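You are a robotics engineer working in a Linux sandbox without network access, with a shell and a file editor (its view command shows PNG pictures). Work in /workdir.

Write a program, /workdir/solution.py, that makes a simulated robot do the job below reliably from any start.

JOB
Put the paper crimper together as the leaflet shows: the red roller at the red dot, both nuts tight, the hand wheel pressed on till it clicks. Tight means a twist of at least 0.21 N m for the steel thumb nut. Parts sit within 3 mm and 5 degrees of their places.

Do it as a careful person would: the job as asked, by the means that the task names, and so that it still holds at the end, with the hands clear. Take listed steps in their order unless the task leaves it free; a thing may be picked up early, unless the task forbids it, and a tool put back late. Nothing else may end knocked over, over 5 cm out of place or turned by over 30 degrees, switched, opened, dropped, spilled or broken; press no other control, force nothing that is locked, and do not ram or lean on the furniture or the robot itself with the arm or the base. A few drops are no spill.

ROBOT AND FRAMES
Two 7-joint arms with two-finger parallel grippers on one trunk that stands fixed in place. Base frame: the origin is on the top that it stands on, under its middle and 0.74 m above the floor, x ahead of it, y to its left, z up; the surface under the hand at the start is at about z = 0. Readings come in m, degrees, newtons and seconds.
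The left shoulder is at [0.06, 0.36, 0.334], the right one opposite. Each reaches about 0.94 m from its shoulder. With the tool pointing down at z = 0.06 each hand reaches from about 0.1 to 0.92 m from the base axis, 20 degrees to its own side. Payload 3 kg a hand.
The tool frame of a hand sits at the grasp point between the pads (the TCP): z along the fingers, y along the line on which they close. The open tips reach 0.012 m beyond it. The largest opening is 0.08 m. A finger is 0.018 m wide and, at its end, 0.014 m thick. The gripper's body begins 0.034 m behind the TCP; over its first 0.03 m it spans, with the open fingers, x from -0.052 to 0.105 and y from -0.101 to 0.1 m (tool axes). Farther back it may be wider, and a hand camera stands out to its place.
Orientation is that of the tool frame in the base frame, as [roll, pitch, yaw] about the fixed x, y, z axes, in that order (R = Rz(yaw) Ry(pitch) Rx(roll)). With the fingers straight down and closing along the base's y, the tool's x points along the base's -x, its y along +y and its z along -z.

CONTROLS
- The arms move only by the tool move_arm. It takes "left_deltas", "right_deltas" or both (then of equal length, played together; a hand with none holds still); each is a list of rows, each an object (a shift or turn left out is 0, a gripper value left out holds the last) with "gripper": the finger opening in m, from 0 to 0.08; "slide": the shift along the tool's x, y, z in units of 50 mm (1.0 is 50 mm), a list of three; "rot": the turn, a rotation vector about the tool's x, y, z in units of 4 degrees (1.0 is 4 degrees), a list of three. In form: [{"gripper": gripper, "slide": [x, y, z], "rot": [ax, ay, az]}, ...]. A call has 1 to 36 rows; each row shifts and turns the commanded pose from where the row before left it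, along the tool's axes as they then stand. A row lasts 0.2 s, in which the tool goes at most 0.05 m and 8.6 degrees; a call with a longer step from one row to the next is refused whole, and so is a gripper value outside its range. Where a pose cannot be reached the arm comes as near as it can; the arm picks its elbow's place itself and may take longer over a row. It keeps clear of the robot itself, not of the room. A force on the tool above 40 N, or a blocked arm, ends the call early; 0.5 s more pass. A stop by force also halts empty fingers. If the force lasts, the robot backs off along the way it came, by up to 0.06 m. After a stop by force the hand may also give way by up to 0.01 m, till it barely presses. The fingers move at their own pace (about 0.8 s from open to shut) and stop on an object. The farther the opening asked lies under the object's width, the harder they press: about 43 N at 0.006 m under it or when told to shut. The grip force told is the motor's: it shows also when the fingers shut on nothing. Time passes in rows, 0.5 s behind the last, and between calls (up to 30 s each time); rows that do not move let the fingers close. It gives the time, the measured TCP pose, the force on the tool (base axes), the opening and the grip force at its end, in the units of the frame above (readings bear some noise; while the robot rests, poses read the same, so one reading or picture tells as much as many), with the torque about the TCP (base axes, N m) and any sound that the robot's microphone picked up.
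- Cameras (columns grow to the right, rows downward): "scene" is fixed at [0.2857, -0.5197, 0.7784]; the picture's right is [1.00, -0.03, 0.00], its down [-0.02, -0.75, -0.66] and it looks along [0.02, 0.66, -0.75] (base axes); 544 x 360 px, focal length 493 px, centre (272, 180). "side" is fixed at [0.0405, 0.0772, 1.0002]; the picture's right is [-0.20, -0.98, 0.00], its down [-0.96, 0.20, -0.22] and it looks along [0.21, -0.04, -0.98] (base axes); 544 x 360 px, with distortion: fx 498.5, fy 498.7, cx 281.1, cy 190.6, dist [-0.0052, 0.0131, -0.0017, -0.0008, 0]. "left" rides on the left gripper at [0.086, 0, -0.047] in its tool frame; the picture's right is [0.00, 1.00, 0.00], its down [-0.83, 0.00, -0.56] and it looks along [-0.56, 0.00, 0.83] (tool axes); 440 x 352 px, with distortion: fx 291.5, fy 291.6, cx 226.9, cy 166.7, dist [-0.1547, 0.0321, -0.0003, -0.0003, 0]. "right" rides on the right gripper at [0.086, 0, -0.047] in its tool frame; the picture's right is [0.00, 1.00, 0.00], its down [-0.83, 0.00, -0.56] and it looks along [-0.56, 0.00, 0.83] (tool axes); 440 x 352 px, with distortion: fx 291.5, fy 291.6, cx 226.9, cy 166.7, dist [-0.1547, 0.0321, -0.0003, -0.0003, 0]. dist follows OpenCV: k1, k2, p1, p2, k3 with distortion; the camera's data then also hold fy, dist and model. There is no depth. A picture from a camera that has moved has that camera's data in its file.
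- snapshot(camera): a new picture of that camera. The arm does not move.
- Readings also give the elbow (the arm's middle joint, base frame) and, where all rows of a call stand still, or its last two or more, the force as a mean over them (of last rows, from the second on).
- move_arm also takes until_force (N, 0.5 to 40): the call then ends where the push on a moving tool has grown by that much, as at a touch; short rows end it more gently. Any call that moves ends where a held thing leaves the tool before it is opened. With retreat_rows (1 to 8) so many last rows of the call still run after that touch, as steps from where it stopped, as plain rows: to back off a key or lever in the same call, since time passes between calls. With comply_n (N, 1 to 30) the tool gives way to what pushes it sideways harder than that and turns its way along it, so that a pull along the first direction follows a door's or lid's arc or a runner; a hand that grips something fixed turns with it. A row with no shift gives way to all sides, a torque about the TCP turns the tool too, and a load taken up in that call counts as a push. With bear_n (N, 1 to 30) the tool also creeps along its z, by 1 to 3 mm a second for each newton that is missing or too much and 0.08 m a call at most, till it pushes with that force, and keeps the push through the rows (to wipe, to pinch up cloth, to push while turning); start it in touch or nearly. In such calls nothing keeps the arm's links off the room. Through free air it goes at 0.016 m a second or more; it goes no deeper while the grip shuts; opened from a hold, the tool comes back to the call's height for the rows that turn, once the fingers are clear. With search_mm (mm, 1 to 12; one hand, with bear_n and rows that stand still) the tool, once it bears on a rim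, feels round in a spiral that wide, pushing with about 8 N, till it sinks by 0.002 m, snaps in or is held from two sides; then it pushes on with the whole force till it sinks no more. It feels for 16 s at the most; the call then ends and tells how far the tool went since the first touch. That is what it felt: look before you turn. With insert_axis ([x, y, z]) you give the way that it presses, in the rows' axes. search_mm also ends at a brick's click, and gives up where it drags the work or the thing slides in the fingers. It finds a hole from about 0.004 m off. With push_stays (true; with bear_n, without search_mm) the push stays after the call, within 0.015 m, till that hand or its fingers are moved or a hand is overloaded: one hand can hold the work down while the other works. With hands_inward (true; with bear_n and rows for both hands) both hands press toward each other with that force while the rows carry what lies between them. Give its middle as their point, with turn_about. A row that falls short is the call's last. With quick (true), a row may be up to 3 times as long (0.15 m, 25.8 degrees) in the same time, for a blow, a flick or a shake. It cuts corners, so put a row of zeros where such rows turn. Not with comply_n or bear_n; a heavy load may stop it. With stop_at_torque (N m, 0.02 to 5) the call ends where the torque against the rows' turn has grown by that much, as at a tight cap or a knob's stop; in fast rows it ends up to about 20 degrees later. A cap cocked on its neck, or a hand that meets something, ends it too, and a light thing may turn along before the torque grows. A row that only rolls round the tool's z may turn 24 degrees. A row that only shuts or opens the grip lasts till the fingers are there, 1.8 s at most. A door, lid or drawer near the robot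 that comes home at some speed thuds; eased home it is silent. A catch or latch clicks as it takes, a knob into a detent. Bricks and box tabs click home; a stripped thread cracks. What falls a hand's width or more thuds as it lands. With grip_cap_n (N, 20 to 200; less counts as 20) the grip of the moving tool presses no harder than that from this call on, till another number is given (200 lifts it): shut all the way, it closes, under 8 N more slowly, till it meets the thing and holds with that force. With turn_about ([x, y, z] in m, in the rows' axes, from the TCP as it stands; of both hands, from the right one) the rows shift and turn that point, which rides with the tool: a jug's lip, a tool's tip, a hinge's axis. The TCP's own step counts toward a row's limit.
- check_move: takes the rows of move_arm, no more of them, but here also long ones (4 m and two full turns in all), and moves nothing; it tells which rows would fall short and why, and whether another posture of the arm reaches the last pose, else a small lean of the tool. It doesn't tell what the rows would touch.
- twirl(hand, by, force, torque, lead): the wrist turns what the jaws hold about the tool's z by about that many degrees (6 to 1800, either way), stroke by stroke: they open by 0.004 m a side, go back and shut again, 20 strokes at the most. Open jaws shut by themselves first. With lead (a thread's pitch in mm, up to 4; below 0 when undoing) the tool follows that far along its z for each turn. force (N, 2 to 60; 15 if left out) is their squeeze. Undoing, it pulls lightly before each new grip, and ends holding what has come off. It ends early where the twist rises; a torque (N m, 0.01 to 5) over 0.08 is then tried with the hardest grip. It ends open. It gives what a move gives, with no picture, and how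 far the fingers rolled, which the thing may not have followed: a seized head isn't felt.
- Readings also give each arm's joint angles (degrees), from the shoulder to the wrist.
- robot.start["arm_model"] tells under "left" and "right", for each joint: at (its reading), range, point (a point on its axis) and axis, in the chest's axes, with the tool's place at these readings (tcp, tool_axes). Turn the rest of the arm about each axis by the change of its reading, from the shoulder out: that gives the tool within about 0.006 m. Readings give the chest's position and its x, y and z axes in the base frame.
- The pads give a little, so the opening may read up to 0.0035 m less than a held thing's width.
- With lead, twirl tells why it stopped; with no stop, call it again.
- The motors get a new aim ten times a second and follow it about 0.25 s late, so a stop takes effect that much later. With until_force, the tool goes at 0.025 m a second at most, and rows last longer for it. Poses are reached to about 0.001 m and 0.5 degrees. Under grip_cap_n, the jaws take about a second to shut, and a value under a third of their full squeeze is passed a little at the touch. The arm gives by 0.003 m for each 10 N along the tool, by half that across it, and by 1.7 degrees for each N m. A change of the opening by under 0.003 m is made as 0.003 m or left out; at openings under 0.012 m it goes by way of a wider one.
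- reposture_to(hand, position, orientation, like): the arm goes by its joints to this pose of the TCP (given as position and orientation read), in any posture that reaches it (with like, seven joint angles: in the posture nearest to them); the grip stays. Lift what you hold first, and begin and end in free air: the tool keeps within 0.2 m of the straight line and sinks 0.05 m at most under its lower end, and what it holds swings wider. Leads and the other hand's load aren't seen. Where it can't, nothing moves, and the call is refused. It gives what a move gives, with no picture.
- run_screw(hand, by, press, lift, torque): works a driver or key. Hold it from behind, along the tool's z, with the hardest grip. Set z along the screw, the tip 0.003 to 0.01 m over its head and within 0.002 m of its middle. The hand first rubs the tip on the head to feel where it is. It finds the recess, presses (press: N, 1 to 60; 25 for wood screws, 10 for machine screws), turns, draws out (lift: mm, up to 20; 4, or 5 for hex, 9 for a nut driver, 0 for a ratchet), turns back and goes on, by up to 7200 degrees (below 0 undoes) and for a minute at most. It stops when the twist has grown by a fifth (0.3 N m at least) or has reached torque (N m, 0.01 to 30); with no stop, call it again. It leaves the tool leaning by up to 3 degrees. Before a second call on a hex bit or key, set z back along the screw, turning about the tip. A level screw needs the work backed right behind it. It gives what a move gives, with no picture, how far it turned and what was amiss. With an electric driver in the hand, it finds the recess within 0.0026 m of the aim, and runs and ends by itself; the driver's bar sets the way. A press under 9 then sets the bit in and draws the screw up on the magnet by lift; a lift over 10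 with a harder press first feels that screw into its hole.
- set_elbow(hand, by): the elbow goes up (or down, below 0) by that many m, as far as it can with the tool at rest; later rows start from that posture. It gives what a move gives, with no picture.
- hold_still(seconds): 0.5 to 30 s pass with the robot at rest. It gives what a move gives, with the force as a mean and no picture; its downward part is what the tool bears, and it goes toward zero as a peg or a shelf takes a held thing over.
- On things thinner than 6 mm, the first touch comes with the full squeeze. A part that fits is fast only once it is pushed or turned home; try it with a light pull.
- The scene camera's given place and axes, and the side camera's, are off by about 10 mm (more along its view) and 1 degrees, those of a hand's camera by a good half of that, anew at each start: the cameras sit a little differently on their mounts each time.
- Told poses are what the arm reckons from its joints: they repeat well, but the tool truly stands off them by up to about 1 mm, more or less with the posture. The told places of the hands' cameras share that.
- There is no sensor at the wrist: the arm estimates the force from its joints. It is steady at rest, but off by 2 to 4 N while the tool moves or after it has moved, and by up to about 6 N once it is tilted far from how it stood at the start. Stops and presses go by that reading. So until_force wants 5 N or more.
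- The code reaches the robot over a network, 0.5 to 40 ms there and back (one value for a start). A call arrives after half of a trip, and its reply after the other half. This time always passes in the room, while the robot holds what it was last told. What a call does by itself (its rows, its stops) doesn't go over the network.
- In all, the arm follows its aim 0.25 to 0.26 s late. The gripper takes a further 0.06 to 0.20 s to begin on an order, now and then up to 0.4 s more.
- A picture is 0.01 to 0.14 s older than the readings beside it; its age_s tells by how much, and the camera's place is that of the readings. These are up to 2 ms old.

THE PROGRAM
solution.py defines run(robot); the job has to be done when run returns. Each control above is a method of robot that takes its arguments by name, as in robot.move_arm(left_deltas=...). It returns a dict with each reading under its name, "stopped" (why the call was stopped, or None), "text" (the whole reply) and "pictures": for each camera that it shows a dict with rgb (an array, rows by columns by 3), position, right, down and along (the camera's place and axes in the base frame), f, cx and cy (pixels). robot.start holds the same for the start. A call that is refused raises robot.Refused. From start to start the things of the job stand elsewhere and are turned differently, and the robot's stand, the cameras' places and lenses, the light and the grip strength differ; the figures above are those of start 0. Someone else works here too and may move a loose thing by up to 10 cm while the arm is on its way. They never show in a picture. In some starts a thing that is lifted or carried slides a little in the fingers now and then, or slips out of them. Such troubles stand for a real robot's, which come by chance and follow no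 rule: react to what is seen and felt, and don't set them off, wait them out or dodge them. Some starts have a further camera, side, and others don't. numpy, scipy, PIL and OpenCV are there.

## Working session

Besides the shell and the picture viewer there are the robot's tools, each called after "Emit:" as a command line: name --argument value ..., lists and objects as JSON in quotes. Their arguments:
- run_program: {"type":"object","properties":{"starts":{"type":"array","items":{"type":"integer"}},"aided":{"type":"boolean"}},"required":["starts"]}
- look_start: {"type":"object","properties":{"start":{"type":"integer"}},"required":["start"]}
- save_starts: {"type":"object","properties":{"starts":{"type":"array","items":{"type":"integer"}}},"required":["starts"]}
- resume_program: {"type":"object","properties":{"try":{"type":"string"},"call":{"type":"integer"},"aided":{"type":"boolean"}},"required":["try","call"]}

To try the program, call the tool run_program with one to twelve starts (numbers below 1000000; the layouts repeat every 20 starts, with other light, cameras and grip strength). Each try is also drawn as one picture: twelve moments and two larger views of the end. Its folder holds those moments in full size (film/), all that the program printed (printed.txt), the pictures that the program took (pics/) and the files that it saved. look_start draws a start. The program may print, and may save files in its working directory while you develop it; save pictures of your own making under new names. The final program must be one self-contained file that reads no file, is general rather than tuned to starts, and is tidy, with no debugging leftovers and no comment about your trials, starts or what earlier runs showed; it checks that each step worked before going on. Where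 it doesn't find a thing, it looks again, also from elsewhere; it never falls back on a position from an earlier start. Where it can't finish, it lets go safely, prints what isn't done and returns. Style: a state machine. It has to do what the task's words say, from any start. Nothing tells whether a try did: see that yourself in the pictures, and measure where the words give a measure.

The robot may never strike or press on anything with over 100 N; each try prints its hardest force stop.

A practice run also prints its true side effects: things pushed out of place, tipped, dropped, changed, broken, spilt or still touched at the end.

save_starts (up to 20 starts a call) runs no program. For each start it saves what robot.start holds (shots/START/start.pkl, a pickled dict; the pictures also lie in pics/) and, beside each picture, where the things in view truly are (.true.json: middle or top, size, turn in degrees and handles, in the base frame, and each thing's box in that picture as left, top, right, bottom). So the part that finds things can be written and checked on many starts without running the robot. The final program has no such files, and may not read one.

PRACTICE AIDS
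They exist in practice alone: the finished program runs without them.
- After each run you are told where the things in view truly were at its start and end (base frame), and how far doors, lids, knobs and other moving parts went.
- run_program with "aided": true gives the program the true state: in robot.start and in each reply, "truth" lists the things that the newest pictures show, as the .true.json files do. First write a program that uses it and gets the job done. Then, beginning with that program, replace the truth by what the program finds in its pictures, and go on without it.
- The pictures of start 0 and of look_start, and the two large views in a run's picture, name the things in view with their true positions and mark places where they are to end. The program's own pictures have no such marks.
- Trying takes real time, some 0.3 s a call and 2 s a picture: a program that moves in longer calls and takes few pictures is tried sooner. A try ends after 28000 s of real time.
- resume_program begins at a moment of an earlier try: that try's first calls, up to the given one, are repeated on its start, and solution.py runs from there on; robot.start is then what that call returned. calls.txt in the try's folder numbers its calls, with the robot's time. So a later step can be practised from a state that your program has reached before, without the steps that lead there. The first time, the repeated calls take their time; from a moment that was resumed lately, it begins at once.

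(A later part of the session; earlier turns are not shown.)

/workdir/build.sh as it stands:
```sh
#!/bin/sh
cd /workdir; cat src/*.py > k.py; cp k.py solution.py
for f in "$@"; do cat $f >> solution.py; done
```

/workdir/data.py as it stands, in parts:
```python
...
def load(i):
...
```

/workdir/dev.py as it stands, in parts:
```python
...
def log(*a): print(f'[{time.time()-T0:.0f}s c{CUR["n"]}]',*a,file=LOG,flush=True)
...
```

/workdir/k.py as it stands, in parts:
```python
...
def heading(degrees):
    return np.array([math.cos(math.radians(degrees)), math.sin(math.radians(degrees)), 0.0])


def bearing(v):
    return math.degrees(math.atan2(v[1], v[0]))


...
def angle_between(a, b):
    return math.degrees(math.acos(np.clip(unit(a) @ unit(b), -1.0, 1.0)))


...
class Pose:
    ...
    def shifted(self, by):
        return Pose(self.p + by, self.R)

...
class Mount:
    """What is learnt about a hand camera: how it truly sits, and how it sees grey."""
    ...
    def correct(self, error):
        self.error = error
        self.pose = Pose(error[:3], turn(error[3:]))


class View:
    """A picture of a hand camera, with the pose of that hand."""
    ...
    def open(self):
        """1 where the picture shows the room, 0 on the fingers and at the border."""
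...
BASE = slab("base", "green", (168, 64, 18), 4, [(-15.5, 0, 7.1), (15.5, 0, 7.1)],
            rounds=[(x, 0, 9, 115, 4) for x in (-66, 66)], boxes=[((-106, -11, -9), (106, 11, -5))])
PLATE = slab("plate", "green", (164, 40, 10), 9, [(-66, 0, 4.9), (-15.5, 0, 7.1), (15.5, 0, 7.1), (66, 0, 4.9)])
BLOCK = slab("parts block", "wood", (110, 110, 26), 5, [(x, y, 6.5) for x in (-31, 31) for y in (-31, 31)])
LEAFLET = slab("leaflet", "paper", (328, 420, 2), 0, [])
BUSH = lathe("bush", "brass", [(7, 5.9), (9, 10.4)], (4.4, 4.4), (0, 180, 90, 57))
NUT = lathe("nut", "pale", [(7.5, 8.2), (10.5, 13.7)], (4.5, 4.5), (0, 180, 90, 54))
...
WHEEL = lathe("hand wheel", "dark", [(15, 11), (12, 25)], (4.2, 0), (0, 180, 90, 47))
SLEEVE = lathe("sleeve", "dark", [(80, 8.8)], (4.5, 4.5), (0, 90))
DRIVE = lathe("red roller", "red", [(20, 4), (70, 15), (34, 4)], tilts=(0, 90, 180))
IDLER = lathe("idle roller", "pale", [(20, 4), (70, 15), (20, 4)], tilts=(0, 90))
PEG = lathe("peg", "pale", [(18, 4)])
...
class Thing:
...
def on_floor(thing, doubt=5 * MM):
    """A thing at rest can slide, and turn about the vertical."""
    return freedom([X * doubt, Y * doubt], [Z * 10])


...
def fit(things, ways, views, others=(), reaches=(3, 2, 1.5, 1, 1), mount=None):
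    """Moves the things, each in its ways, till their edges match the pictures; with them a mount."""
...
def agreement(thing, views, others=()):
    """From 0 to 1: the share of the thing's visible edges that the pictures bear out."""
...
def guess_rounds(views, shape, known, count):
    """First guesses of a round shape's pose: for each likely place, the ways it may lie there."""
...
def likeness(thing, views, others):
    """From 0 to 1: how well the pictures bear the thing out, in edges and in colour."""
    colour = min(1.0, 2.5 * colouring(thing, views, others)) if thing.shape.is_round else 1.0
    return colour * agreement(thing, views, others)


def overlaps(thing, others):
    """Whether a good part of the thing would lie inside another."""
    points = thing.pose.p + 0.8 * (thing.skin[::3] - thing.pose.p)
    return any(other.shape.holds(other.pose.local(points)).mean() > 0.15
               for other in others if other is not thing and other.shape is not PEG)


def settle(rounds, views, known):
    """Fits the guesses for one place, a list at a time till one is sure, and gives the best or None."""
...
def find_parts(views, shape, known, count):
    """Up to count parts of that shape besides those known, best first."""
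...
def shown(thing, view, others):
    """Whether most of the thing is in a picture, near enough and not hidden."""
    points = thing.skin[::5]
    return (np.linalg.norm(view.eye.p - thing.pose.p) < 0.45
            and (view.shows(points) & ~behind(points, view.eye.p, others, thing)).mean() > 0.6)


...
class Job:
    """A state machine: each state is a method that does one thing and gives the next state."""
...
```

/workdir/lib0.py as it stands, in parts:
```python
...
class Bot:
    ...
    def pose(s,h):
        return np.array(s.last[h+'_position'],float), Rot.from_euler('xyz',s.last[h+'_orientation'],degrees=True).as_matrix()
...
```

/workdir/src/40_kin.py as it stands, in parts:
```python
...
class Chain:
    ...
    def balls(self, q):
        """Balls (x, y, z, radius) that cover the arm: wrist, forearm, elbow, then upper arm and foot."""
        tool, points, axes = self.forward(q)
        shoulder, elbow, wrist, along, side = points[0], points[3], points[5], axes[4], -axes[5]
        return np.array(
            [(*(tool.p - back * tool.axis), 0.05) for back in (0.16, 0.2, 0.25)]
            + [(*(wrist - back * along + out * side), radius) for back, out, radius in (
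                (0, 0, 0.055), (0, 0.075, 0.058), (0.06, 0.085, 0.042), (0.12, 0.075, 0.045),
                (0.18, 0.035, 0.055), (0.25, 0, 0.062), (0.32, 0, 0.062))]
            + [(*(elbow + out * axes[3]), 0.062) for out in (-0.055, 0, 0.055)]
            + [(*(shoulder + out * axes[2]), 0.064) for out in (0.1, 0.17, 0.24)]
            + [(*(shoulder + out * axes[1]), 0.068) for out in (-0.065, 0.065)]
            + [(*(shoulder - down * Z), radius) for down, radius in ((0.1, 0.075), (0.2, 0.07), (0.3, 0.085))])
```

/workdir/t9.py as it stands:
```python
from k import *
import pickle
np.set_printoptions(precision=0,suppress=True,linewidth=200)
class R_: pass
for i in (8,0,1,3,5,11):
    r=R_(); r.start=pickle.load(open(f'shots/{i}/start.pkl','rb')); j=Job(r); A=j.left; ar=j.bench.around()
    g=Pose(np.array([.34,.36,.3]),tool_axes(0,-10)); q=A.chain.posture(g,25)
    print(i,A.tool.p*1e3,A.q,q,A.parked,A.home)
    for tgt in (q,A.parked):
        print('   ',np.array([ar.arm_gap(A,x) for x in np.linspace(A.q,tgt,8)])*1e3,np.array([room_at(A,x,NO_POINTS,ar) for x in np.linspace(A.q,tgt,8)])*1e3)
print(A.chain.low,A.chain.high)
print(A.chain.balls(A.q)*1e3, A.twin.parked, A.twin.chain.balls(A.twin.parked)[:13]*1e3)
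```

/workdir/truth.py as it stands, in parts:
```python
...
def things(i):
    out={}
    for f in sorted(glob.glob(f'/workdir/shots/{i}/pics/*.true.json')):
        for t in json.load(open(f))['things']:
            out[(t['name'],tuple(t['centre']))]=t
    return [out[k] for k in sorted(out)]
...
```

```bash
cd /workdir && python3 - <<'E'
s=open('src/40_kin.py').read()
s=s.replace('''        shoulder, elbow, wrist, along, side = points[0], points[3], points[5], axes[4], -axes[5]
''','''        shoulder, elbow, wrist, side = points[0], points[3], points[5], -axes[5]
        upper, along = axes[2] * np.sign(axes[2] @ (elbow - shoulder)), axes[4] * np.sign(axes[4] @ (wrist - elbow))
''').replace("out * axes[2])","out * upper)")
open('src/40_kin.py','w').write(s)
E
./build.sh dev.py; sed -i '$d' t9.py; sed -i 's/for i in (8,0,1,3,5,11)/for i in range(20)/; s/    print(i,A.tool.p.*/    print(i,end="")/; s/for tgt in (q,A.parked)/for tgt in (q,)/' t9.py; python3 t9.py; python3 -c "
import pickle,numpy as np
d=pickle.load(open('shots/8/start.pkl','rb'))
for n in ('left','right'): print(np.round(d['arm_model'][n]['axis'],2).tolist(), np.round(d['arm_model'][n]['point'],3).tolist())"
```

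```text
0    [59. 65. 74. 82. 76. 68. 60. 50.] [127. 137. 139. 123. 107.  93.  80.  67.]
1    [46. 58. 69. 78. 70. 63. 56. 50.] [-7.  7. 20. 32. 43. 53. 61. 67.]
2    [50. 65. 80. 81. 74. 66. 58. 50.] [55. 60. 64. 66. 68. 69. 69. 67.]
3    [13. 28. 44. 59. 60. 57. 53. 50.] [-40. -25. -10.   6.  21.  37.  52.  67.]
4    [52. 61. 73. 80. 73. 65. 57. 50.] [ 6. 20. 32. 44. 54. 61. 66. 67.]
5    [46. 60. 67. 79. 76. 68. 59. 50.] [43. 73. 89. 85. 81. 77. 72. 67.]
6    [53. 66. 79. 76. 70. 63. 57. 50.] [-0. 14. 27. 39. 49. 57. 63. 67.]
7    [47. 60. 74. 82. 75. 67. 59. 50.] [77. 78. 78. 78. 77. 75. 71. 67.]
8    [-27.  -3.  21.  43.  62.  57.  53.  50.] [-80. -54. -30.  -7.  14.  34.  51.  67.]
9    [11. 28. 45. 62. 69. 62. 56. 50.] [-42. -23.  -4.  13.  29.  43.  56.  67.]
10    [41. 64. 69. 77. 79. 71. 61. 50.] [ 38.  65.  94. 122. 121. 102.  84.  67.]
11    [55. 60. 68. 81. 76. 67. 59. 50.] [62. 76. 75. 73. 73. 71. 70. 67.]
12    [51. 63. 77. 81. 74. 66. 59. 50.] [71. 72. 72. 72. 71. 71. 69. 67.]
13    [44. 59. 69. 79. 76. 67. 58. 50.] [-3.  5. 14. 24. 34. 45. 56. 67.]
14    [49. 58. 67. 79. 76. 68. 59. 50.] [46. 71. 71. 71. 71. 71. 70. 67.]
15    [-13.   8.  29.  50.  66.  60.  55.  50.] [-66. -43. -21.   0.  20.  37.  53.  67.]
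16    [-15.   8.  30.  52.  65.  59.  55.  50.] [-68. -43. -20.   2.  22.  39.  54.  67.]
17    [50. 60. 67. 79. 76. 68. 59. 50.] [48. 76. 88. 84. 80. 76. 72. 67.]
18    [33. 49. 65. 73. 68. 62. 56. 50.] [-20.  -3.  14.  28.  41.  52.  60.  67.]
19    [-14.   8.  29.  49.  65.  60.  55.  50.] [-67. -44. -22.  -1.  19.  37.  53.  67.]
[-164.  -99. -164.    6. -164.  -33. -209.] [164.  99. 164. 174. 164. 179. 119.]
[[0.0, 0.0, -1.0], [-0.41, 0.91, 0.0], [0.36, 0.16, -0.92], [-0.37, 0.93, 0.02], [-0.79, -0.32, 0.52], [-0.38, 0.93, -0.0], [-0.0, 0.0, 1.0]] [[0.06, 0.36, 0.0], [0.06, 0.36, 0.0], [-0.055, 0.308, 0.29], [0.016, 0.336, 0.323], [0.359, 0.474, 0.192], [0.359, 0.474, 0.192], [0.441, 0.507, 0.085]]
[[0.0, 0.0, 1.0], [-0.62, 0.78, 0.0], [0.1, 0.08, 0.99], [-0.69, 0.73, 0.01], [0.62, 0.59, -0.51], [-0.69, 0.72, 0.0], [0.0, 0.0, -1.0]] [[0.06, -0.36, 0.0], [0.06, -0.36, 0.0], [0.09, -0.336, 0.314], [0.15, -0.28, 0.304], [0.42, -0.024, 0.179], [0.42, -0.024, 0.179], [0.484, 0.037, 0.072]]
```

Emit:
run_program --starts '[8]' --aided true

```text
start 8: the program ran to its end; ended at 2223 s after 1020 calls; force stops 0; side effects: none; picture: runs/024_start8/film.png
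truly, at the start (base frame, m): brass bush middle [0.244, 0.315, 0.008], turned -178.0 degrees; brass bush middle [0.464, 0.102, 0.008], turned 26.0 degrees; spacer sleeve middle [0.461, 0.447, 0.066], turned -86.0 degrees; idle roller middle [0.377, 0.322, 0.055], turned -77.0 degrees; brass bush middle [0.299, -0.063, 0.008], turned -12.0 degrees; brass bush middle [0.327, -0.009, 0.008], turned 12.0 degrees; spacer sleeve middle [0.468, -0.103, 0.066], turned -96.0 degrees; drive roller middle [0.473, 0.032, 0.062], turned 44.0 degrees; bearing plate middle [0.226, 0.12, 0.005], turned -122.0 degrees; steel thumb nut middle [0.317, 0.428, 0.009], turned -171.0 degrees; steel thumb nut middle [0.317, -0.083, 0.009], turned 19.0 degrees; hand wheel middle [0.488, 0.187, 0.014], turned -79.0 degrees; paper crimper leaflet middle [0.645, 0.179, 0.133], turned -92.0 degrees; parts block middle [0.44, -0.068, 0.022], turned -96.0 degrees; parts block middle [0.432, 0.414, 0.022], turned -86.0 degrees; heart tile middle [0.378, -0.183, 0.013], turned -86.0 degrees
truly, at the end (base frame, m): brass bush middle [0.408, 0.159, 0.109], turned 104.0 degrees; brass bush middle [0.285, -0.005, 0.008], turned 65.0 degrees; spacer sleeve middle [0.407, 0.109, 0.058], turned -136.0 degrees; idle roller middle [0.408, 0.191, 0.062], turned -97.0 degrees; brass bush middle [0.408, 0.191, 0.019], turned 46.0 degrees; brass bush middle [0.408, 0.159, 0.019], turned -178.0 degrees; spacer sleeve middle [0.408, 0.241, 0.058], turned -53.0 degrees; drive roller middle [0.408, 0.159, 0.069], turned 54.0 degrees; bearing plate middle [0.408, 0.176, 0.103], turned -90.0 degrees; steel thumb nut middle [0.317, 0.428, 0.009], turned -171.0 degrees; steel thumb nut middle [0.281, -0.128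, 0.009], turned 24.0 degrees; hand wheel middle [0.488, 0.187, 0.014], turned -79.0 degrees
approach: the nut is no longer where it was
approach: the nut is no longer where it was
approach: the nut is no longer where it was
lower bush: in place
lower bush: in place
red roller: in place
idle roller: in place
sleeve: in place
sleeve: in place
carry: the left arm was stopped on its way (stopped (left hand): the held thing left the tool; the commanded pose is now the measured one)
carry: the right hand did not arrive (stopped in row 3 (right hand): the held thing left the tool; the commanded pose is now the measured one)
grasp: the right hand did not arrive (stopped in row 7 (right hand): the held thing left the tool; the commanded pose is now the measured one)
plate: in place
upper bush: in place
grasp: the right hand did not arrive (stopped in row 7 (right hand): the held thing left the tool; the commanded pose is now the measured one)
Not done: upper bush, thumb nut, thumb nut, hand wheel.
```

```bash
cd /workdir && grep -v "^\[[0-9]*s c[0-9]*\]      " runs/024_start8/log.txt | grep -v "\] \(approach\|grasp\|carry\|insert\|release\|verify\|choose\|lay\|recover\|survey\|inspect\)$" | cut -c1-210 | head -150
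```

```text
[0s c0] begin
[51s c34]   walls [751.1 632. ] dot True base [408. 175.   9.] 90.1 plate[225.5 119.6   5. ] t0 s0.00; red roller[473.5  31.8  62. ] t0 s0.69; sleeve[ 467.7 -103.1   66. ] t0 s0.87; sleeve[460.4 447.   66. ] t0
[1071s c34]   PLAN 1020s right bush[299.  -63.3   8. ] t0 s0.71 -> ('lower bush', -15.5) cost 2.4 hold [-0.3  0.  14. ] | yaw130 pit-5 o35 c0.1 | yaw120 pit-5 o35 c0.9
[1081s c40]   GONE nut[317.3 -83.7   9. ] t0 s0.70 ([0.317, -0.083, 0.009], 0)
[1081s c40]   SETBACK the nut is no longer where it was
[1107s c76]   walls [751.1 632. ] dot True base [408. 175.   9.] 90.1 plate[225.7 119.5   5. ] t0 s0.00; red roller[473.5  31.7  62. ] t0 s0.69; sleeve[ 467.7 -103.3   66. ] t0 s0.87; sleeve[460.3 447.4  66. ] 
[2064s c76]   PLAN 957s left bush[326.8  -9.3   8. ] t0 s0.74 -> ('lower bush', 15.5) cost 2.4 hold [-0.3  0.  14. ] | yaw-110 pit-5 o35 c0.0 | yaw-60 pit-5 o35 c1.1
[2071s c79]   GONE nut[ 442.5 -236.1    9. ] t0 s0.32 ([0.317, -0.083, 0.009], 0)
[2071s c79]   SETBACK the nut is no longer where it was
[2096s c112]   walls [751.1 632. ] dot True base [408. 175.   9.] 90.1 plate[225.7 119.4   5. ] t0 s0.00; red roller[473.5  31.8  62. ] t0 s0.69; sleeve[ 467.8 -103.1   66. ] t0 s0.87; sleeve[460.3 447.4  66. ]
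[2805s c112]   PLAN 709s right bush[299.  -63.5   8. ] t0 s0.71 -> ('lower bush', -15.5) cost 2.4 hold [-0.3  0.  14. ] | yaw130 pit-5 o35 c0.1 | yaw120 pit-5 o35 c0.9
[2813s c118]   GONE nut[317.4 -83.7   9. ] t0 s0.72 ([0.281, -0.128, 0.009], 0)
[2813s c118]   SETBACK the nut is no longer where it was
[2834s c154]   walls [751.1 632. ] dot True base [408. 175.   9.] 90.1 plate[225.6 119.5   5. ] t0 s0.00; red roller[473.4  31.8  62. ] t0 s0.69; sleeve[ 467.8 -103.1   66. ] t0 s0.87; sleeve[460.6 447.   66. ]
[3691s c154]   PLAN 856s left bush[298.9 -63.7   8. ] t0 s0.71 -> ('lower bush', 15.5) cost 2.4 hold [-0.3  0.  14. ] | yaw-120 pit-5 o35 c0.0 | yaw-60 pit-5 o35 c1.1
[3700s c160]   err [0.2 0.6 0. ]
[3705s c167]   slid [-0.4 -0.4  3.9] tilt 1 0.2
[3723s c177]   over seat [0.1 0.4 2. ]
[3724s c180]   sits 0.63 [-0.1  0.3 -1.1]
[3724s c180]   true seat [-0.9  0.5  0. ] 0
[4413s c180]   PLAN 688s left bush[326.8  -9.4   8. ] t0 s0.74 -> ('lower bush', -15.5) cost 2.5 hold [-0.3  0.  14. ] | yaw-110 pit-5 o35 c0.0 | yaw60 pit-5 o35 c1.2
[4423s c187]   err [-0.1  0.4  0. ]
[4430s c194]   slid [ 0.5 -0.5 -0.4] tilt 1 0.5
[4432s c198]   over seat [ 0.4 -0.2 -0.2]
[4434s c201]   sits 0.68 [-0.1  0.3 -0.5]
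[4434s c201]   true seat [ 0.  -0.5  0. ] 0
[4445s c201]   PLAN 11s left red roller[473.4  31.8  62. ] t0 s0.69 -> ('red roller', -15.5) cost 0.5 hold [ 0.  0. 47.] | yaw-80 pit-0 o22 c0.0 | yaw-70 pit-0 o22 c0.3
[4450s c208]   err [0.7 0.8 0. ]
[4456s c215]   slid [-0.3  0.  -0.1] tilt 0 0.2
[4460s c219]   over seat [-0.1  0.2  0.1]
[4461s c222]   sits 0.53 [-0.3  0.2  1.2]
[4461s c222]   true seat [ 0.  -0.5  0. ] 0
[4472s c222]   PLAN 11s right idle roller[377.2 322.3  55. ] t0 s0.49 -> ('idle roller', 15.5) cost 1.8 hold [ 0.  0. 49.] | yaw120 pit-0 o22 c0.1 | yaw100 pit-0 o22 c0.0
[4475s c224]    REFUSED reposture_to it found no way there; nothing moved
[4479s c232]   err [ 0.3 -0.6  0. ]
[4484s c239]   slid [-1.2  0.3  0.2] tilt 0 0.1
[4487s c243]   over seat [0.  0.1 0.1]
[4489s c246]   sits 0.42 [-0.2 -0.7  1.3]
[4489s c246]   true seat [0.1 0.5 0. ] 0
[5993s c246]   PLAN 1504s right sleeve[ 467.8 -103.1   66. ] t0 s0.87 -> ('sleeve', 66) cost 1.8 hold [ 0.  0. 38.] | yaw80 pit-0 o32 c0.0 | yaw110 pit-0 o32 c1.5
[6001s c253]   err [-0.6 -0.3  0. ]
[6005s c260]   slid [-0.   0.  -0.4] tilt 0 0.1
[6009s c264]   over seat [0.  0.1 0.3]
[6011s c267]   sits 0.56 [-0.4 -0.  -0.2]
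[6011s c267]   true seat [0.1 0.  0. ] 0
[6590s c267]   PLAN 579s left sleeve[460.6 447.   66. ] t0 s0.82 -> ('sleeve', -66) cost 2.7 hold [ 0.   0.  41.5] | yaw-30 pit-0 o32 c0.2 | yaw-80 pit-0 o32 c0.5
[6598s c275]   err [-0.6  0.5  0. ]
[6602s c282]   slid [-0.9 -0.2 -0.3] tilt 0 0.3
[6606s c286]   over seat [0.  0.3 0. ]
[6607s c289]   sits 0.73 [-0.6  0.9  1.2]
[6607s c289]   true seat [-1.1  0.   0. ] 0
[6672s c289]   PLAN 64s left bush[463.9 101.7   8. ] t0 s0.76 -> table[300.  -5.   8.] t0 cost 3.8 hold [0.3 0.  8.5] | yaw140 pit5 o35 c3.2 | yaw-90 pit5 o35 c0.1
[6681s c296]   err [-0.5  0.4  0. ]
[6685s c302]   SETBACK the left arm was stopped on its way (stopped (left hand): the held thing left the tool; the commanded pose is now the measured one)
[6707s c335]   walls [751.1 632. ] dot True base [408. 175.   9.] 90.1 plate[225.5 119.4   5. ] t0 s0.00; hand wheel[488.1 186.5  13.5] t0 s0.59; bush[243.6 314.8   8. ] t0 s0.76; nut[316.5 428.2   9. ] t0 s0.6
[6735s c335]   PLAN 28s right plate[225.5 119.4   5. ] t0 s0.00 -> ('plate', 0) cost 0.6 hold [0.  0.  8.5] | yaw58 pit-0 o54 c0.6 | yaw90 pit-0 o54 c0.0
[6745s c341]   err [-0.8 -0.7  0. ]
[6749s c346]   SETBACK the right hand did not arrive (stopped in row 3 (right hand): the held thing left the tool; the commanded pose is now the measured one)
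[6763s c369]   walls [751.1 632. ] dot True base [408. 175.   9.] 90.1 hand wheel[488.  186.3  13.5] t0 s0.59; bush[243.6 314.8   8. ] t0 s0.76; nut[316.5 428.2   9. ] t0 s0.64; nut[ 281.1 -127.8    9. ] t0 s0.
[6789s c369]   PLAN 27s right plate[225.6 121.7   5. ] t0 s0.74 -> ('plate', 0) cost 0.7 hold [0.  0.  8.5] | yaw60 pit-0 o54 c0.7 | yaw90 pit-0 o54 c0.0
[6798s c375]   err [-0.7 -0.7  0. ]
[6802s c379]   SETBACK the right hand did not arrive (stopped in row 7 (right hand): the held thing left the tool; the commanded pose is now the measured one)
[6817s c402]   walls [751.1 632. ] dot True base [408. 175.   9.] 90.1 hand wheel[487.6 185.9  13.5] t0 s0.59; bush[244.1 314.8   8. ] t0 s0.76; nut[316.5 428.2   9. ] t0 s0.64; nut[ 281.1 -127.9    9. ] t0 s0.
[6830s c402]   PLAN 13s right plate[225.5 120.6   5. ] t0 s0.75 -> ('plate', 0) cost 0.7 hold [0.  0.  8.5] | yaw59 pit-0 o54 c0.6 | yaw90 pit-0 o54 c0.0
[6837s c408]   err [ 0.4 -0.   0. ]
[6844s c415]   slid [ 0.2 -0.5 -0.4] tilt 0 0.1
[6849s c419]   over seat [-0.   0.7 -0. ]
[6851s c422]   sits 0.57 [-0.2  0.1  0.4]
[6851s c422]   true seat [ 0.  1. -0.] 0
[7563s c422]   PLAN 712s right bush[244.1 314.8   8. ] t0 s0.76 -> ('upper bush', -15.5) cost 2.9 hold [ 0.3  0.  14. ] | yaw180 pit5 o35 c0.8 | yaw90 pit5 o35 c0.8
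[7570s c424]    REFUSED reposture_to it found no way there; nothing moved
[7574s c431]   err [ 0.5 -0.6  0. ]
[7580s c438]   slid [-0.7  0.3  1.1] tilt 1 0.2
[7585s c442]   over seat [ 0.3 -0.6  0.6]
[7587s c445]   sits 0.60 [-0.2 -0.3 -0.2]
[7587s c445]   true seat [ 0.  -0.5  0. ] 0
[7639s c445]   PLAN 52s right bush[443.5  57.1   8. ] t180 s0.65 -> table[300.  -5.   8.] t180 cost 2.9 hold [-0.6  0.   7.1] | yaw160 pit10 o35 c1.2 | yaw90 pit10 o35 c0.3
[7656s c460]   walls [751.1 632. ] dot True base [408. 175.   9.] 90.1 hand wheel[487.6 185.9  13.5] t0 s0.59; nut[316.5 428.2   9. ] t0 s0.64; nut[ 281.1 -127.9    9. ] t0 s0.67; bush[443.4  57.3   8. ] t180 s
[7707s c460]   PLAN 51s right bush[443.4  57.3   8. ] t180 s0.54 -> table[300.  -5.   8.] t180 cost 3.0 hold [-0.6  0.   7.1] | yaw160 pit10 o35 c1.2 | yaw90 pit10 o35 c0.3
[7718s c467]   err [ 0.1 -0.4  0. ]
[7725s c474]   slid [-0.1  0.6  0.4] tilt 180 179.7
[7739s c494]   walls [751.1 632. ] dot True base [408. 175.   9.] 90.1 hand wheel[487.6 185.9  13.5] t0 s0.59; nut[316.5 428.2   9. ] t0 s0.64; nut[ 281.1 -127.9    9. ] t0 s0.67; bush[300.3  -4.6   8. ] t180 s
[7812s c494]   PLAN 73s right bush[300.3  -4.6   8. ] t180 s0.53 -> table[300.  -5.   8.] t180 cost 1.2 hold [0. 0. 7.] | yaw100 pit-0 o35 c0.0 | yaw90 pit-0 o35 c0.0
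[7829s c508]   slid [-0.4  0.4 -0. ] tilt 180 180.0
[7844s c528]   walls [751.1 632. ] dot True base [408. 175.   9.] 90.1 hand wheel[487.6 185.9  13.5] t0 s0.59; nut[316.5 428.2   9. ] t0 s0.64; nut[ 281.1 -127.9    9. ] t0 s0.67; bush[300.1  -4.9   8. ] t180 s
[7921s c528]   PLAN 77s right bush[300.1  -4.9   8. ] t180 s0.57 -> table[300.  -5.   8.] t180 cost 1.2 hold [0. 0. 7.] | yaw100 pit-0 o35 c0.0 | yaw90 pit-0 o35 c0.0
[7937s c542]   slid [ 0.2 -0.2 -0.3] tilt 179 179.8
[7951s c562]   walls [751.1 632. ] dot True base [408. 175.   9.] 90.1 hand wheel[487.6 185.9  13.5] t0 s0.59; nut[316.5 428.2   9. ] t0 s0.64; nut[ 281.1 -127.9    9. ] t0 s0.67; bush[303.7  -5.7   8. ] t180 s
[8002s c562]   PLAN 51s right bush[303.7  -5.7   8. ] t180 s0.56 -> table[300.  -5.   8.] t180 cost 1.2 hold [0. 0. 7.] | yaw100 pit-0 o35 c0.0 | yaw90 pit-0 o35 c0.0
[8012s c569]   err [-0.6 -0.2  0. ]
[8018s c576]   slid [ 0.  -0.5  0.2] tilt 180 179.9
[8031s c596]   walls [751.1 632. ] dot True base [408. 175.   9.] 90.1 hand wheel[487.6 185.9  13.5] t0 s0.59; nut[316.5 428.2   9. ] t0 s0.64; nut[ 281.1 -127.9    9. ] t0 s0.67; bush[300.8  -4.5   8. ] t180 s
[8098s c596]   PLAN 68s right bush[300.8  -4.5   8. ] t180 s0.48 -> table[300.  -5.   8.] t180 cost 1.2 hold [0. 0. 7.] | yaw100 pit-0 o35 c0.0 | yaw90 pit-0 o35 c0.0
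[8114s c610]   slid [ 0.5 -0.1 -0.1] tilt 180 179.9
[8129s c630]   walls [751.1 632. ] dot True base [408. 175.   9.] 90.1 hand wheel[487.6 185.9  13.5] t0 s0.59; nut[316.5 428.2   9. ] t0 s0.64; nut[ 281.1 -127.9    9. ] t0 s0.67; bush[300.3  -4.8   8. ] t180 s
[8193s c630]   PLAN 63s right bush[300.3  -4.8   8. ] t180 s0.59 -> table[300.  -5.   8.] t180 cost 1.2 hold [0. 0. 7.] | yaw100 pit-0 o35 c0.0 | yaw90 pit-0 o35 c0.0
[8203s c637]   err [-0.1 -0.5  0. ]
[8208s c644]   slid [-0.6 -0.3 -0.2] tilt 180 179.8
[8221s c664]   walls [751.1 632. ] dot True base [408. 175.   9.] 90.1 hand wheel[487.6 185.9  13.5] t0 s0.59; nut[316.5 428.2   9. ] t0 s0.64; nut[ 281.1 -127.9    9. ] t0 s0.67; bush[300.1  -4.3   8. ] t180 s
[8287s c664]   PLAN 65s right bush[300.1  -4.3   8. ] t180 s0.56 -> table[300.  -5.   8.] t180 cost 1.2 hold [0. 0. 7.] | yaw100 pit-0 o35 c0.0 | yaw90 pit-0 o35 c0.0
[8301s c678]   slid [0.2 0.  0.1] tilt 180 179.9
[8315s c698]   walls [751.1 632. ] dot True base [408. 175.   9.] 90.1 hand wheel[487.6 185.9  13.5] t0 s0.59; nut[316.5 428.2   9. ] t0 s0.64; nut[ 281.1 -127.9    9. ] t0 s0.67; bush[300.   -5.8   8. ] t180 s
[8372s c698]   PLAN 57s right bush[300.   -5.8   8. ] t180 s0.57 -> table[300.  -5.   8.] t180 cost 1.2 hold [0. 0. 7.] | yaw100 pit-0 o35 c0.0 | yaw90 pit-0 o35 c0.0
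[8379s c705]   err [-0.1 -0.5  0. ]
[8383s c712]   slid [-0.2 -0.1  0.2] tilt 180 179.9
[8392s c732]   walls [751.1 632. ] dot True base [408. 175.   9.] 90.1 hand wheel[487.6 185.9  13.5] t0 s0.59; nut[316.5 428.2   9. ] t0 s0.64; nut[ 281.1 -127.9    9. ] t0 s0.67; bush[299.6  -4.9   8. ] t180 s
[8447s c732]   PLAN 55s right bush[299.6  -4.9   8. ] t180 s0.52 -> table[300.  -5.   8.] t180 cost 1.2 hold [0. 0. 7.] | yaw100 pit-0 o35 c0.0 | yaw90 pit-0 o35 c0.0
[8456s c746]   slid [ 0.4  0.3 -0.4] tilt 180 179.8
[8466s c766]   walls [751.1 632. ] dot True base [408. 175.   9.] 90.1 hand wheel[487.6 185.9  13.5] t0 s0.59; nut[316.5 428.2   9. ] t0 s0.64; nut[ 281.1 -127.9    9. ] t0 s0.67; bush[300.6  -5.    8. ] t180 s
[8521s c766]   PLAN 54s right bush[300.6  -5.    8. ] t180 s0.55 -> table[300.  -5.   8.] t180 cost 1.2 hold [0. 0. 7.] | yaw100 pit-0 o35 c0.0 | yaw90 pit-0 o35 c0.0
[8530s c780]   slid [-0.4  0.3  0.4] tilt 180 179.8
[8540s c800]   walls [751.1 632. ] dot True base [408. 175.   9.] 90.1 hand wheel[487.6 185.9  13.5] t0 s0.59; nut[316.5 428.2   9. ] t0 s0.64; nut[ 281.1 -127.9    9. ] t0 s0.67; bush[300.3  -4.5   8. ] t180 s
[8600s c800]   PLAN 60s right bush[300.3  -4.5   8. ] t180 s0.56 -> table[300.  -5.   8.] t180 cost 1.2 hold [0. 0. 7.] | yaw100 pit-0 o35 c0.0 | yaw90 pit-0 o35 c0.0
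[8607s c807]   err [-0.2 -0.4  0. ]
[8611s c814]   slid [-0.  -0.1 -0.3] tilt 180 179.7
[8622s c834]   walls [751.1 632. ] dot True base [408. 175.   9.] 90.1 hand wheel[487.6 185.9  13.5] t0 s0.59; nut[316.5 428.2   9. ] t0 s0.64; nut[ 281.1 -127.9    9. ] t0 s0.67; bush[300.7  -4.6   8. ] t180 s
[8679s c834]   PLAN 57s right bush[300.7  -4.6   8. ] t180 s0.56 -> table[300.  -5.   8.] t180 cost 1.2 hold [0. 0. 7.] | yaw100 pit-0 o35 c0.0 | yaw90 pit-0 o35 c0.0
[8686s c841]   err [-0.2 -0.3  0. ]
[8690s c848]   slid [-0.4  0.6 -0.5] tilt 180 179.7
[8701s c868]   walls [751.1 632. ] dot True base [408. 175.   9.] 90.1 hand wheel[487.6 185.9  13.5] t0 s0.59; nut[316.5 428.2   9. ] t0 s0.64; nut[ 281.1 -127.9    9. ] t0 s0.67; bush[299.9  -5.4   8. ] t180 s
[8757s c868]   PLAN 56s right bush[299.9  -5.4   8. ] t180 s0.58 -> table[300.  -5.   8.] t180 cost 1.2 hold [0. 0. 7.] | yaw100 pit-0 o35 c0.0 | yaw90 pit-0 o35 c0.0
[8771s c882]   slid [0.2 0.2 0.8] tilt 180 179.9
[8783s c902]   walls [751.1 632. ] dot True base [408. 175.   9.] 90.1 hand wheel[487.6 185.9  13.5] t0 s0.59; nut[316.5 428.2   9. ] t0 s0.64; nut[ 281.1 -127.9    9. ] t0 s0.67; bush[300.2  -4.2   8. ] t180 s
[8838s c902]   PLAN 56s right bush[300.2  -4.2   8. ] t180 s0.58 -> table[300.  -5.   8.] t180 cost 1.2 hold [0. 0. 7.] | yaw100 pit-0 o35 c0.0 | yaw90 pit-0 o35 c0.0
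[8848s c909]   err [ 0.1 -0.5  0. ]
[8852s c916]   slid [-0.4  0.1 -0.1] tilt 180 180.0
[8865s c936]   walls [751.1 632. ] dot True base [408. 175.   9.] 90.1 hand wheel[487.6 185.9  13.5] t0 s0.59; nut[316.5 428.2   9. ] t0 s0.64; nut[ 281.1 -127.9    9. ] t0 s0.67; bush[300.2  -4.8   8. ] t180 s
[8936s c936]   PLAN 71s right bush[300.2  -4.8   8. ] t180 s0.61 -> table[300.  -5.   8.] t180 cost 1.2 hold [0. 0. 7.] | yaw100 pit-0 o35 c0.0 | yaw90 pit-0 o35 c0.0
[8943s c943]   err [-0.  -0.5  0. ]
[8944s c947]   SETBACK the right hand did not arrive (stopped in row 7 (right hand): the held thing left the tool; the commanded pose is now the measured one)
[8959s c970]   walls [751.1 632. ] dot True base [408. 175.   9.] 90.1 hand wheel[487.8 186.1  13.5] t0 s0.59; nut[316.5 428.2   9. ] t0 s0.64; nut[ 281.  -127.8    9. ] t0 s0.67; bush[278.8 -11.1   8. ] t180 s
[9051s c970]   PLAN 93s right bush[278.8 -11.1   8. ] t180 s0.71 -> table[285.  -5.   8.] t180 cost 1.2 hold [0. 0. 7.] | yaw100 pit-0 o35 c0.0 | yaw90 pit-0 o35 c0.0
[9067s c984]   walls [751.1 632. ] dot True base [408. 175.   9.] 90.1 hand wheel[487.8 186.1  13.5] t0 s0.59; nut[316.5 428.2   9. ] t0 s0.64; nut[ 281.  -127.8    9. ] t0 s0.67; bush[278.9 -11.2   8. ] t180 s
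[9162s c984]   PLAN 96s right bush[278.9 -11.2   8. ] t180 s0.56 -> table[285.  -5.   8.] t180 cost 1.2 hold [0. 0. 7.] | yaw100 pit-0 o35 c0.0 | yaw90 pit-0 o35 c0.0
[9173s c991]   err [-0.3  0.3  0. ]
[9178s c998]   slid [ 0.5 -0.  -0.4] tilt 180 179.9
[9193s c1018]   walls [751.1 632. ] dot True base [408. 175.   9.] 90.1 hand wheel[487.8 186.1  13.5] t0 s0.59; nut[316.5 428.2   9. ] t0 s0.64; nut[ 281.  -127.8    9. ] t0 s0.67; bush[285.8  -5.8   8. ] t180 
[9279s c1018]   PLAN 87s right bush[285.8  -5.8   8. ] t180 s0.59 -> table[285.  -5.   8.] t180 cost 1.2 hold [0. 0. 7.] | yaw100 pit-0 o35 c0.0 | yaw90 pit-0 o35 c0.0
[9279s c1018] give_up
[9279s c1018] finish
[9287s c1020] END
```

```bash
cd /workdir
cat > rl.py <<'E'
from k import *
import pickle,glob,time
np.set_printoptions(precision=1,suppress=True,linewidth=200)
SHAPES={s.name:s for s in (BASE,PLATE,BLOCK,LEAFLET,BUSH,NUT,WHEEL,SLEEVE,DRIVE,IDLER,PEG)}
TN={BUSH:'brass bush',NUT:'steel thumb nut',WHEEL:'hand wheel',SLEEVE:'spacer sleeve',DRIVE:'drive roller',IDLER:'idle roller',PLATE:'bearing plate',BLOCK:'parts block'}
def rdir(r): return glob.glob(f'/workdir/runs/{r}*')[0]
def desc(t): return f"{t.shape.name}{t.pose.p*1e3} t{t.tilt:.0f} s{t.score:.2f}"
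def views(r):
    raw=pickle.load(open(rdir(r)+'/views.pkl','rb')); M={}
    for x in raw[::-1]:
        if x['hand'] not in M: m=M[x['hand']]=Mount(); m.correct(x['err']); m.grey=x['grey']
    out=[]
    for x in raw:
        v=View(x['pic'],M[x['hand']],Pose(x['p'],x['R']),x['w']); v.tag,v.n,v.truth,v.hand=x['tag'],x['n'],x['truth'],x['hand']
        v.things=[Thing(SHAPES[n],Pose(p,R),f) for n,p,R,f in x['things']]
        v.held=x['held'] and Thing(SHAPES[x['held'][0]],v.tool@Pose(*x['held'][1:])); out.append(v)
    return out
def true_of(t,truth):
    c=[x for x in (truth or []) if x['name']==TN.get(t.shape)]
    return min(c,key=lambda x:np.linalg.norm(x['centre']-t.pose.p)) if c else None
class R_: pass
def job(i=0):
    r=R_(); r.start=pickle.load(open(f'/workdir/shots/{i}/start.pkl','rb')); return Job(r)
def state(r,n):
    st=[s for s in pickle.load(open(rdir(r)+'/states.pkl','rb')) if s['n']==n][0]; j=job()
    b=j.bench; b.things=[Thing(SHAPES[n],Pose(p,R),f,s,i) for n,p,R,f,s,i in st['things']]; b.base=b.things[0]
    b.clutter,b.walls,b.dot_seen=st['clutter'],st['walls'],st['dot']; j.arm=getattr(j,st['arm'])
    for a in (j.left,j.right): a.failed=[Pose(*x) for x in st['failed'][a.name]]
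    return j
def pdesc(e):
    if e is None: return 'NONE'
    p=e.plan; yp=lambda s:f"y{bearing(np.cross(Z,s.tool.R[:,1])*-1):.0f} p{math.degrees(math.asin(np.clip(-s.tool.R[2,0],-1,1))):.0f} c{s.cost:.1f}"
    return f"{p.arm.name[0]} {desc(p.thing)[:-6]} -> {e.seat and (e.seat.label,e.seat.x) or f'table{p.put.thing.p*1e3} t{angle_between(p.put.thing.axis,Z):.0f}'} cost {p.cost:.1f} | {yp(p.pick)} | {yp(p.put)}"
E
cat > t10.py <<'E'
from rl import *
V=views('024'); rng=np.random.default_rng(0); S={}; A={}
for v in [v for v in V if v.tag=='approach'][:44]:
    for t in v.things:
        if t.fixed: continue
        o=[x for x in v.things if x is not t]
        x=true_of(t,v.truth)
        if not shown(t,v,o) or not x or np.linalg.norm(x['centre']-t.pose.p)>.005: continue
        tr=replace(t); fit([tr],[on_floor(tr)],[v],o); S.setdefault(t.shape.name,[]).append((agreement(tr,[v],o),likeness(tr,[v],o)))
        for k in range(3):
            tr=replace(t,pose=t.pose.shifted(heading(rng.uniform(0,360))*rng.uniform(.015,.05)))
            if shown(tr,v,o) and not overlaps(tr,o):
                fit([tr],[on_floor(tr)],[v],o); A.setdefault(t.shape.name,[]).append((agreement(tr,[v],o),likeness(tr,[v],o)))
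np.set_printoptions(precision=2)
for k in S: print(k,len(S[k]),'present',np.percentile(S[k],[0,10,50],axis=0).T.ravel(),'absent',np.percentile(A[k],[50,90,100],axis=0).T.ravel())
sv=[v for v in V if v.tag=='survey' and 40<v.n<=76]; K=sv[0].things
print([desc(t) for t in find_parts(sv[:9],NUT,K,1)],[desc(t) for t in find_parts(sv,NUT,K,1)])
for r in guess_rounds(sv[:9],NUT,K,6): t=settle(r,sv[:9],K); print(r[0][0].pose.p*1e3,t and desc(t))
E
export OMP_NUM_THREADS=1 OPENBLAS_NUM_THREADS=1; timeout 500 python3 t10.py; ls -la runs/024_start8/views.pkl; du -sh runs; df -h /workdir | tail -1
```

```text
bush 39 present [0.48 0.55 0.6  0.34 0.54 0.59] absent [0.03 0.07 0.13 0.   0.01 0.09]
nut 12 present [0.34 0.57 0.62 0.23 0.57 0.62] absent [0.04 0.07 0.11 0.02 0.05 0.08]
red roller 2 present [0.53 0.53 0.54 0.53 0.53 0.54] absent [0.05 0.11 0.14 0.   0.07 0.14]
sleeve 6 present [0.73 0.76 0.8  0.73 0.76 0.8 ] absent [0.08 0.26 0.44 0.   0.03 0.24]
idle roller 2 present [0.45 0.45 0.45 0.45 0.45 0.45] absent [0.09 0.16 0.16 0.02 0.05 0.06]
hand wheel 10 present [0.39 0.44 0.53 0.39 0.44 0.53] absent [0.08 0.15 0.28 0.07 0.15 0.28]
plate 7 present [0.51 0.51 0.64 0.51 0.51 0.64] absent [0.05 0.13 0.23 0.05 0.13 0.23]
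['nut[317.32 -83.76   9.  ] t0 s0.72'] ['nut[317.32 -83.76   9.  ] t0 s0.72']
[317.5 -80.    9. ] nut[317.32 -83.76   9.  ] t0 s0.72
[ 290. -320.    9.] nut[ 288.8  -326.99   11.97] t54 s0.34
[ 545.  -237.5    9. ] nut[ 554.54 -236.64   13.7 ] t90 s0.34
[ 577.5 -320.     9. ] nut[ 581.31 -321.58   36.  ] t0 s0.24
[ 377.5 -235.     9. ] nut[ 380.   -240.57   13.7 ] t90 s0.32
[410. 265.   9.] nut[408.3  266.66  11.97] t54 s0.27
-rw-r--r-- 1 agent agent 111335082 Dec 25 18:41 runs/024_start8/views.pkl
606M	runs
/dev/vda        252G  2.1G   80G   3% /
```

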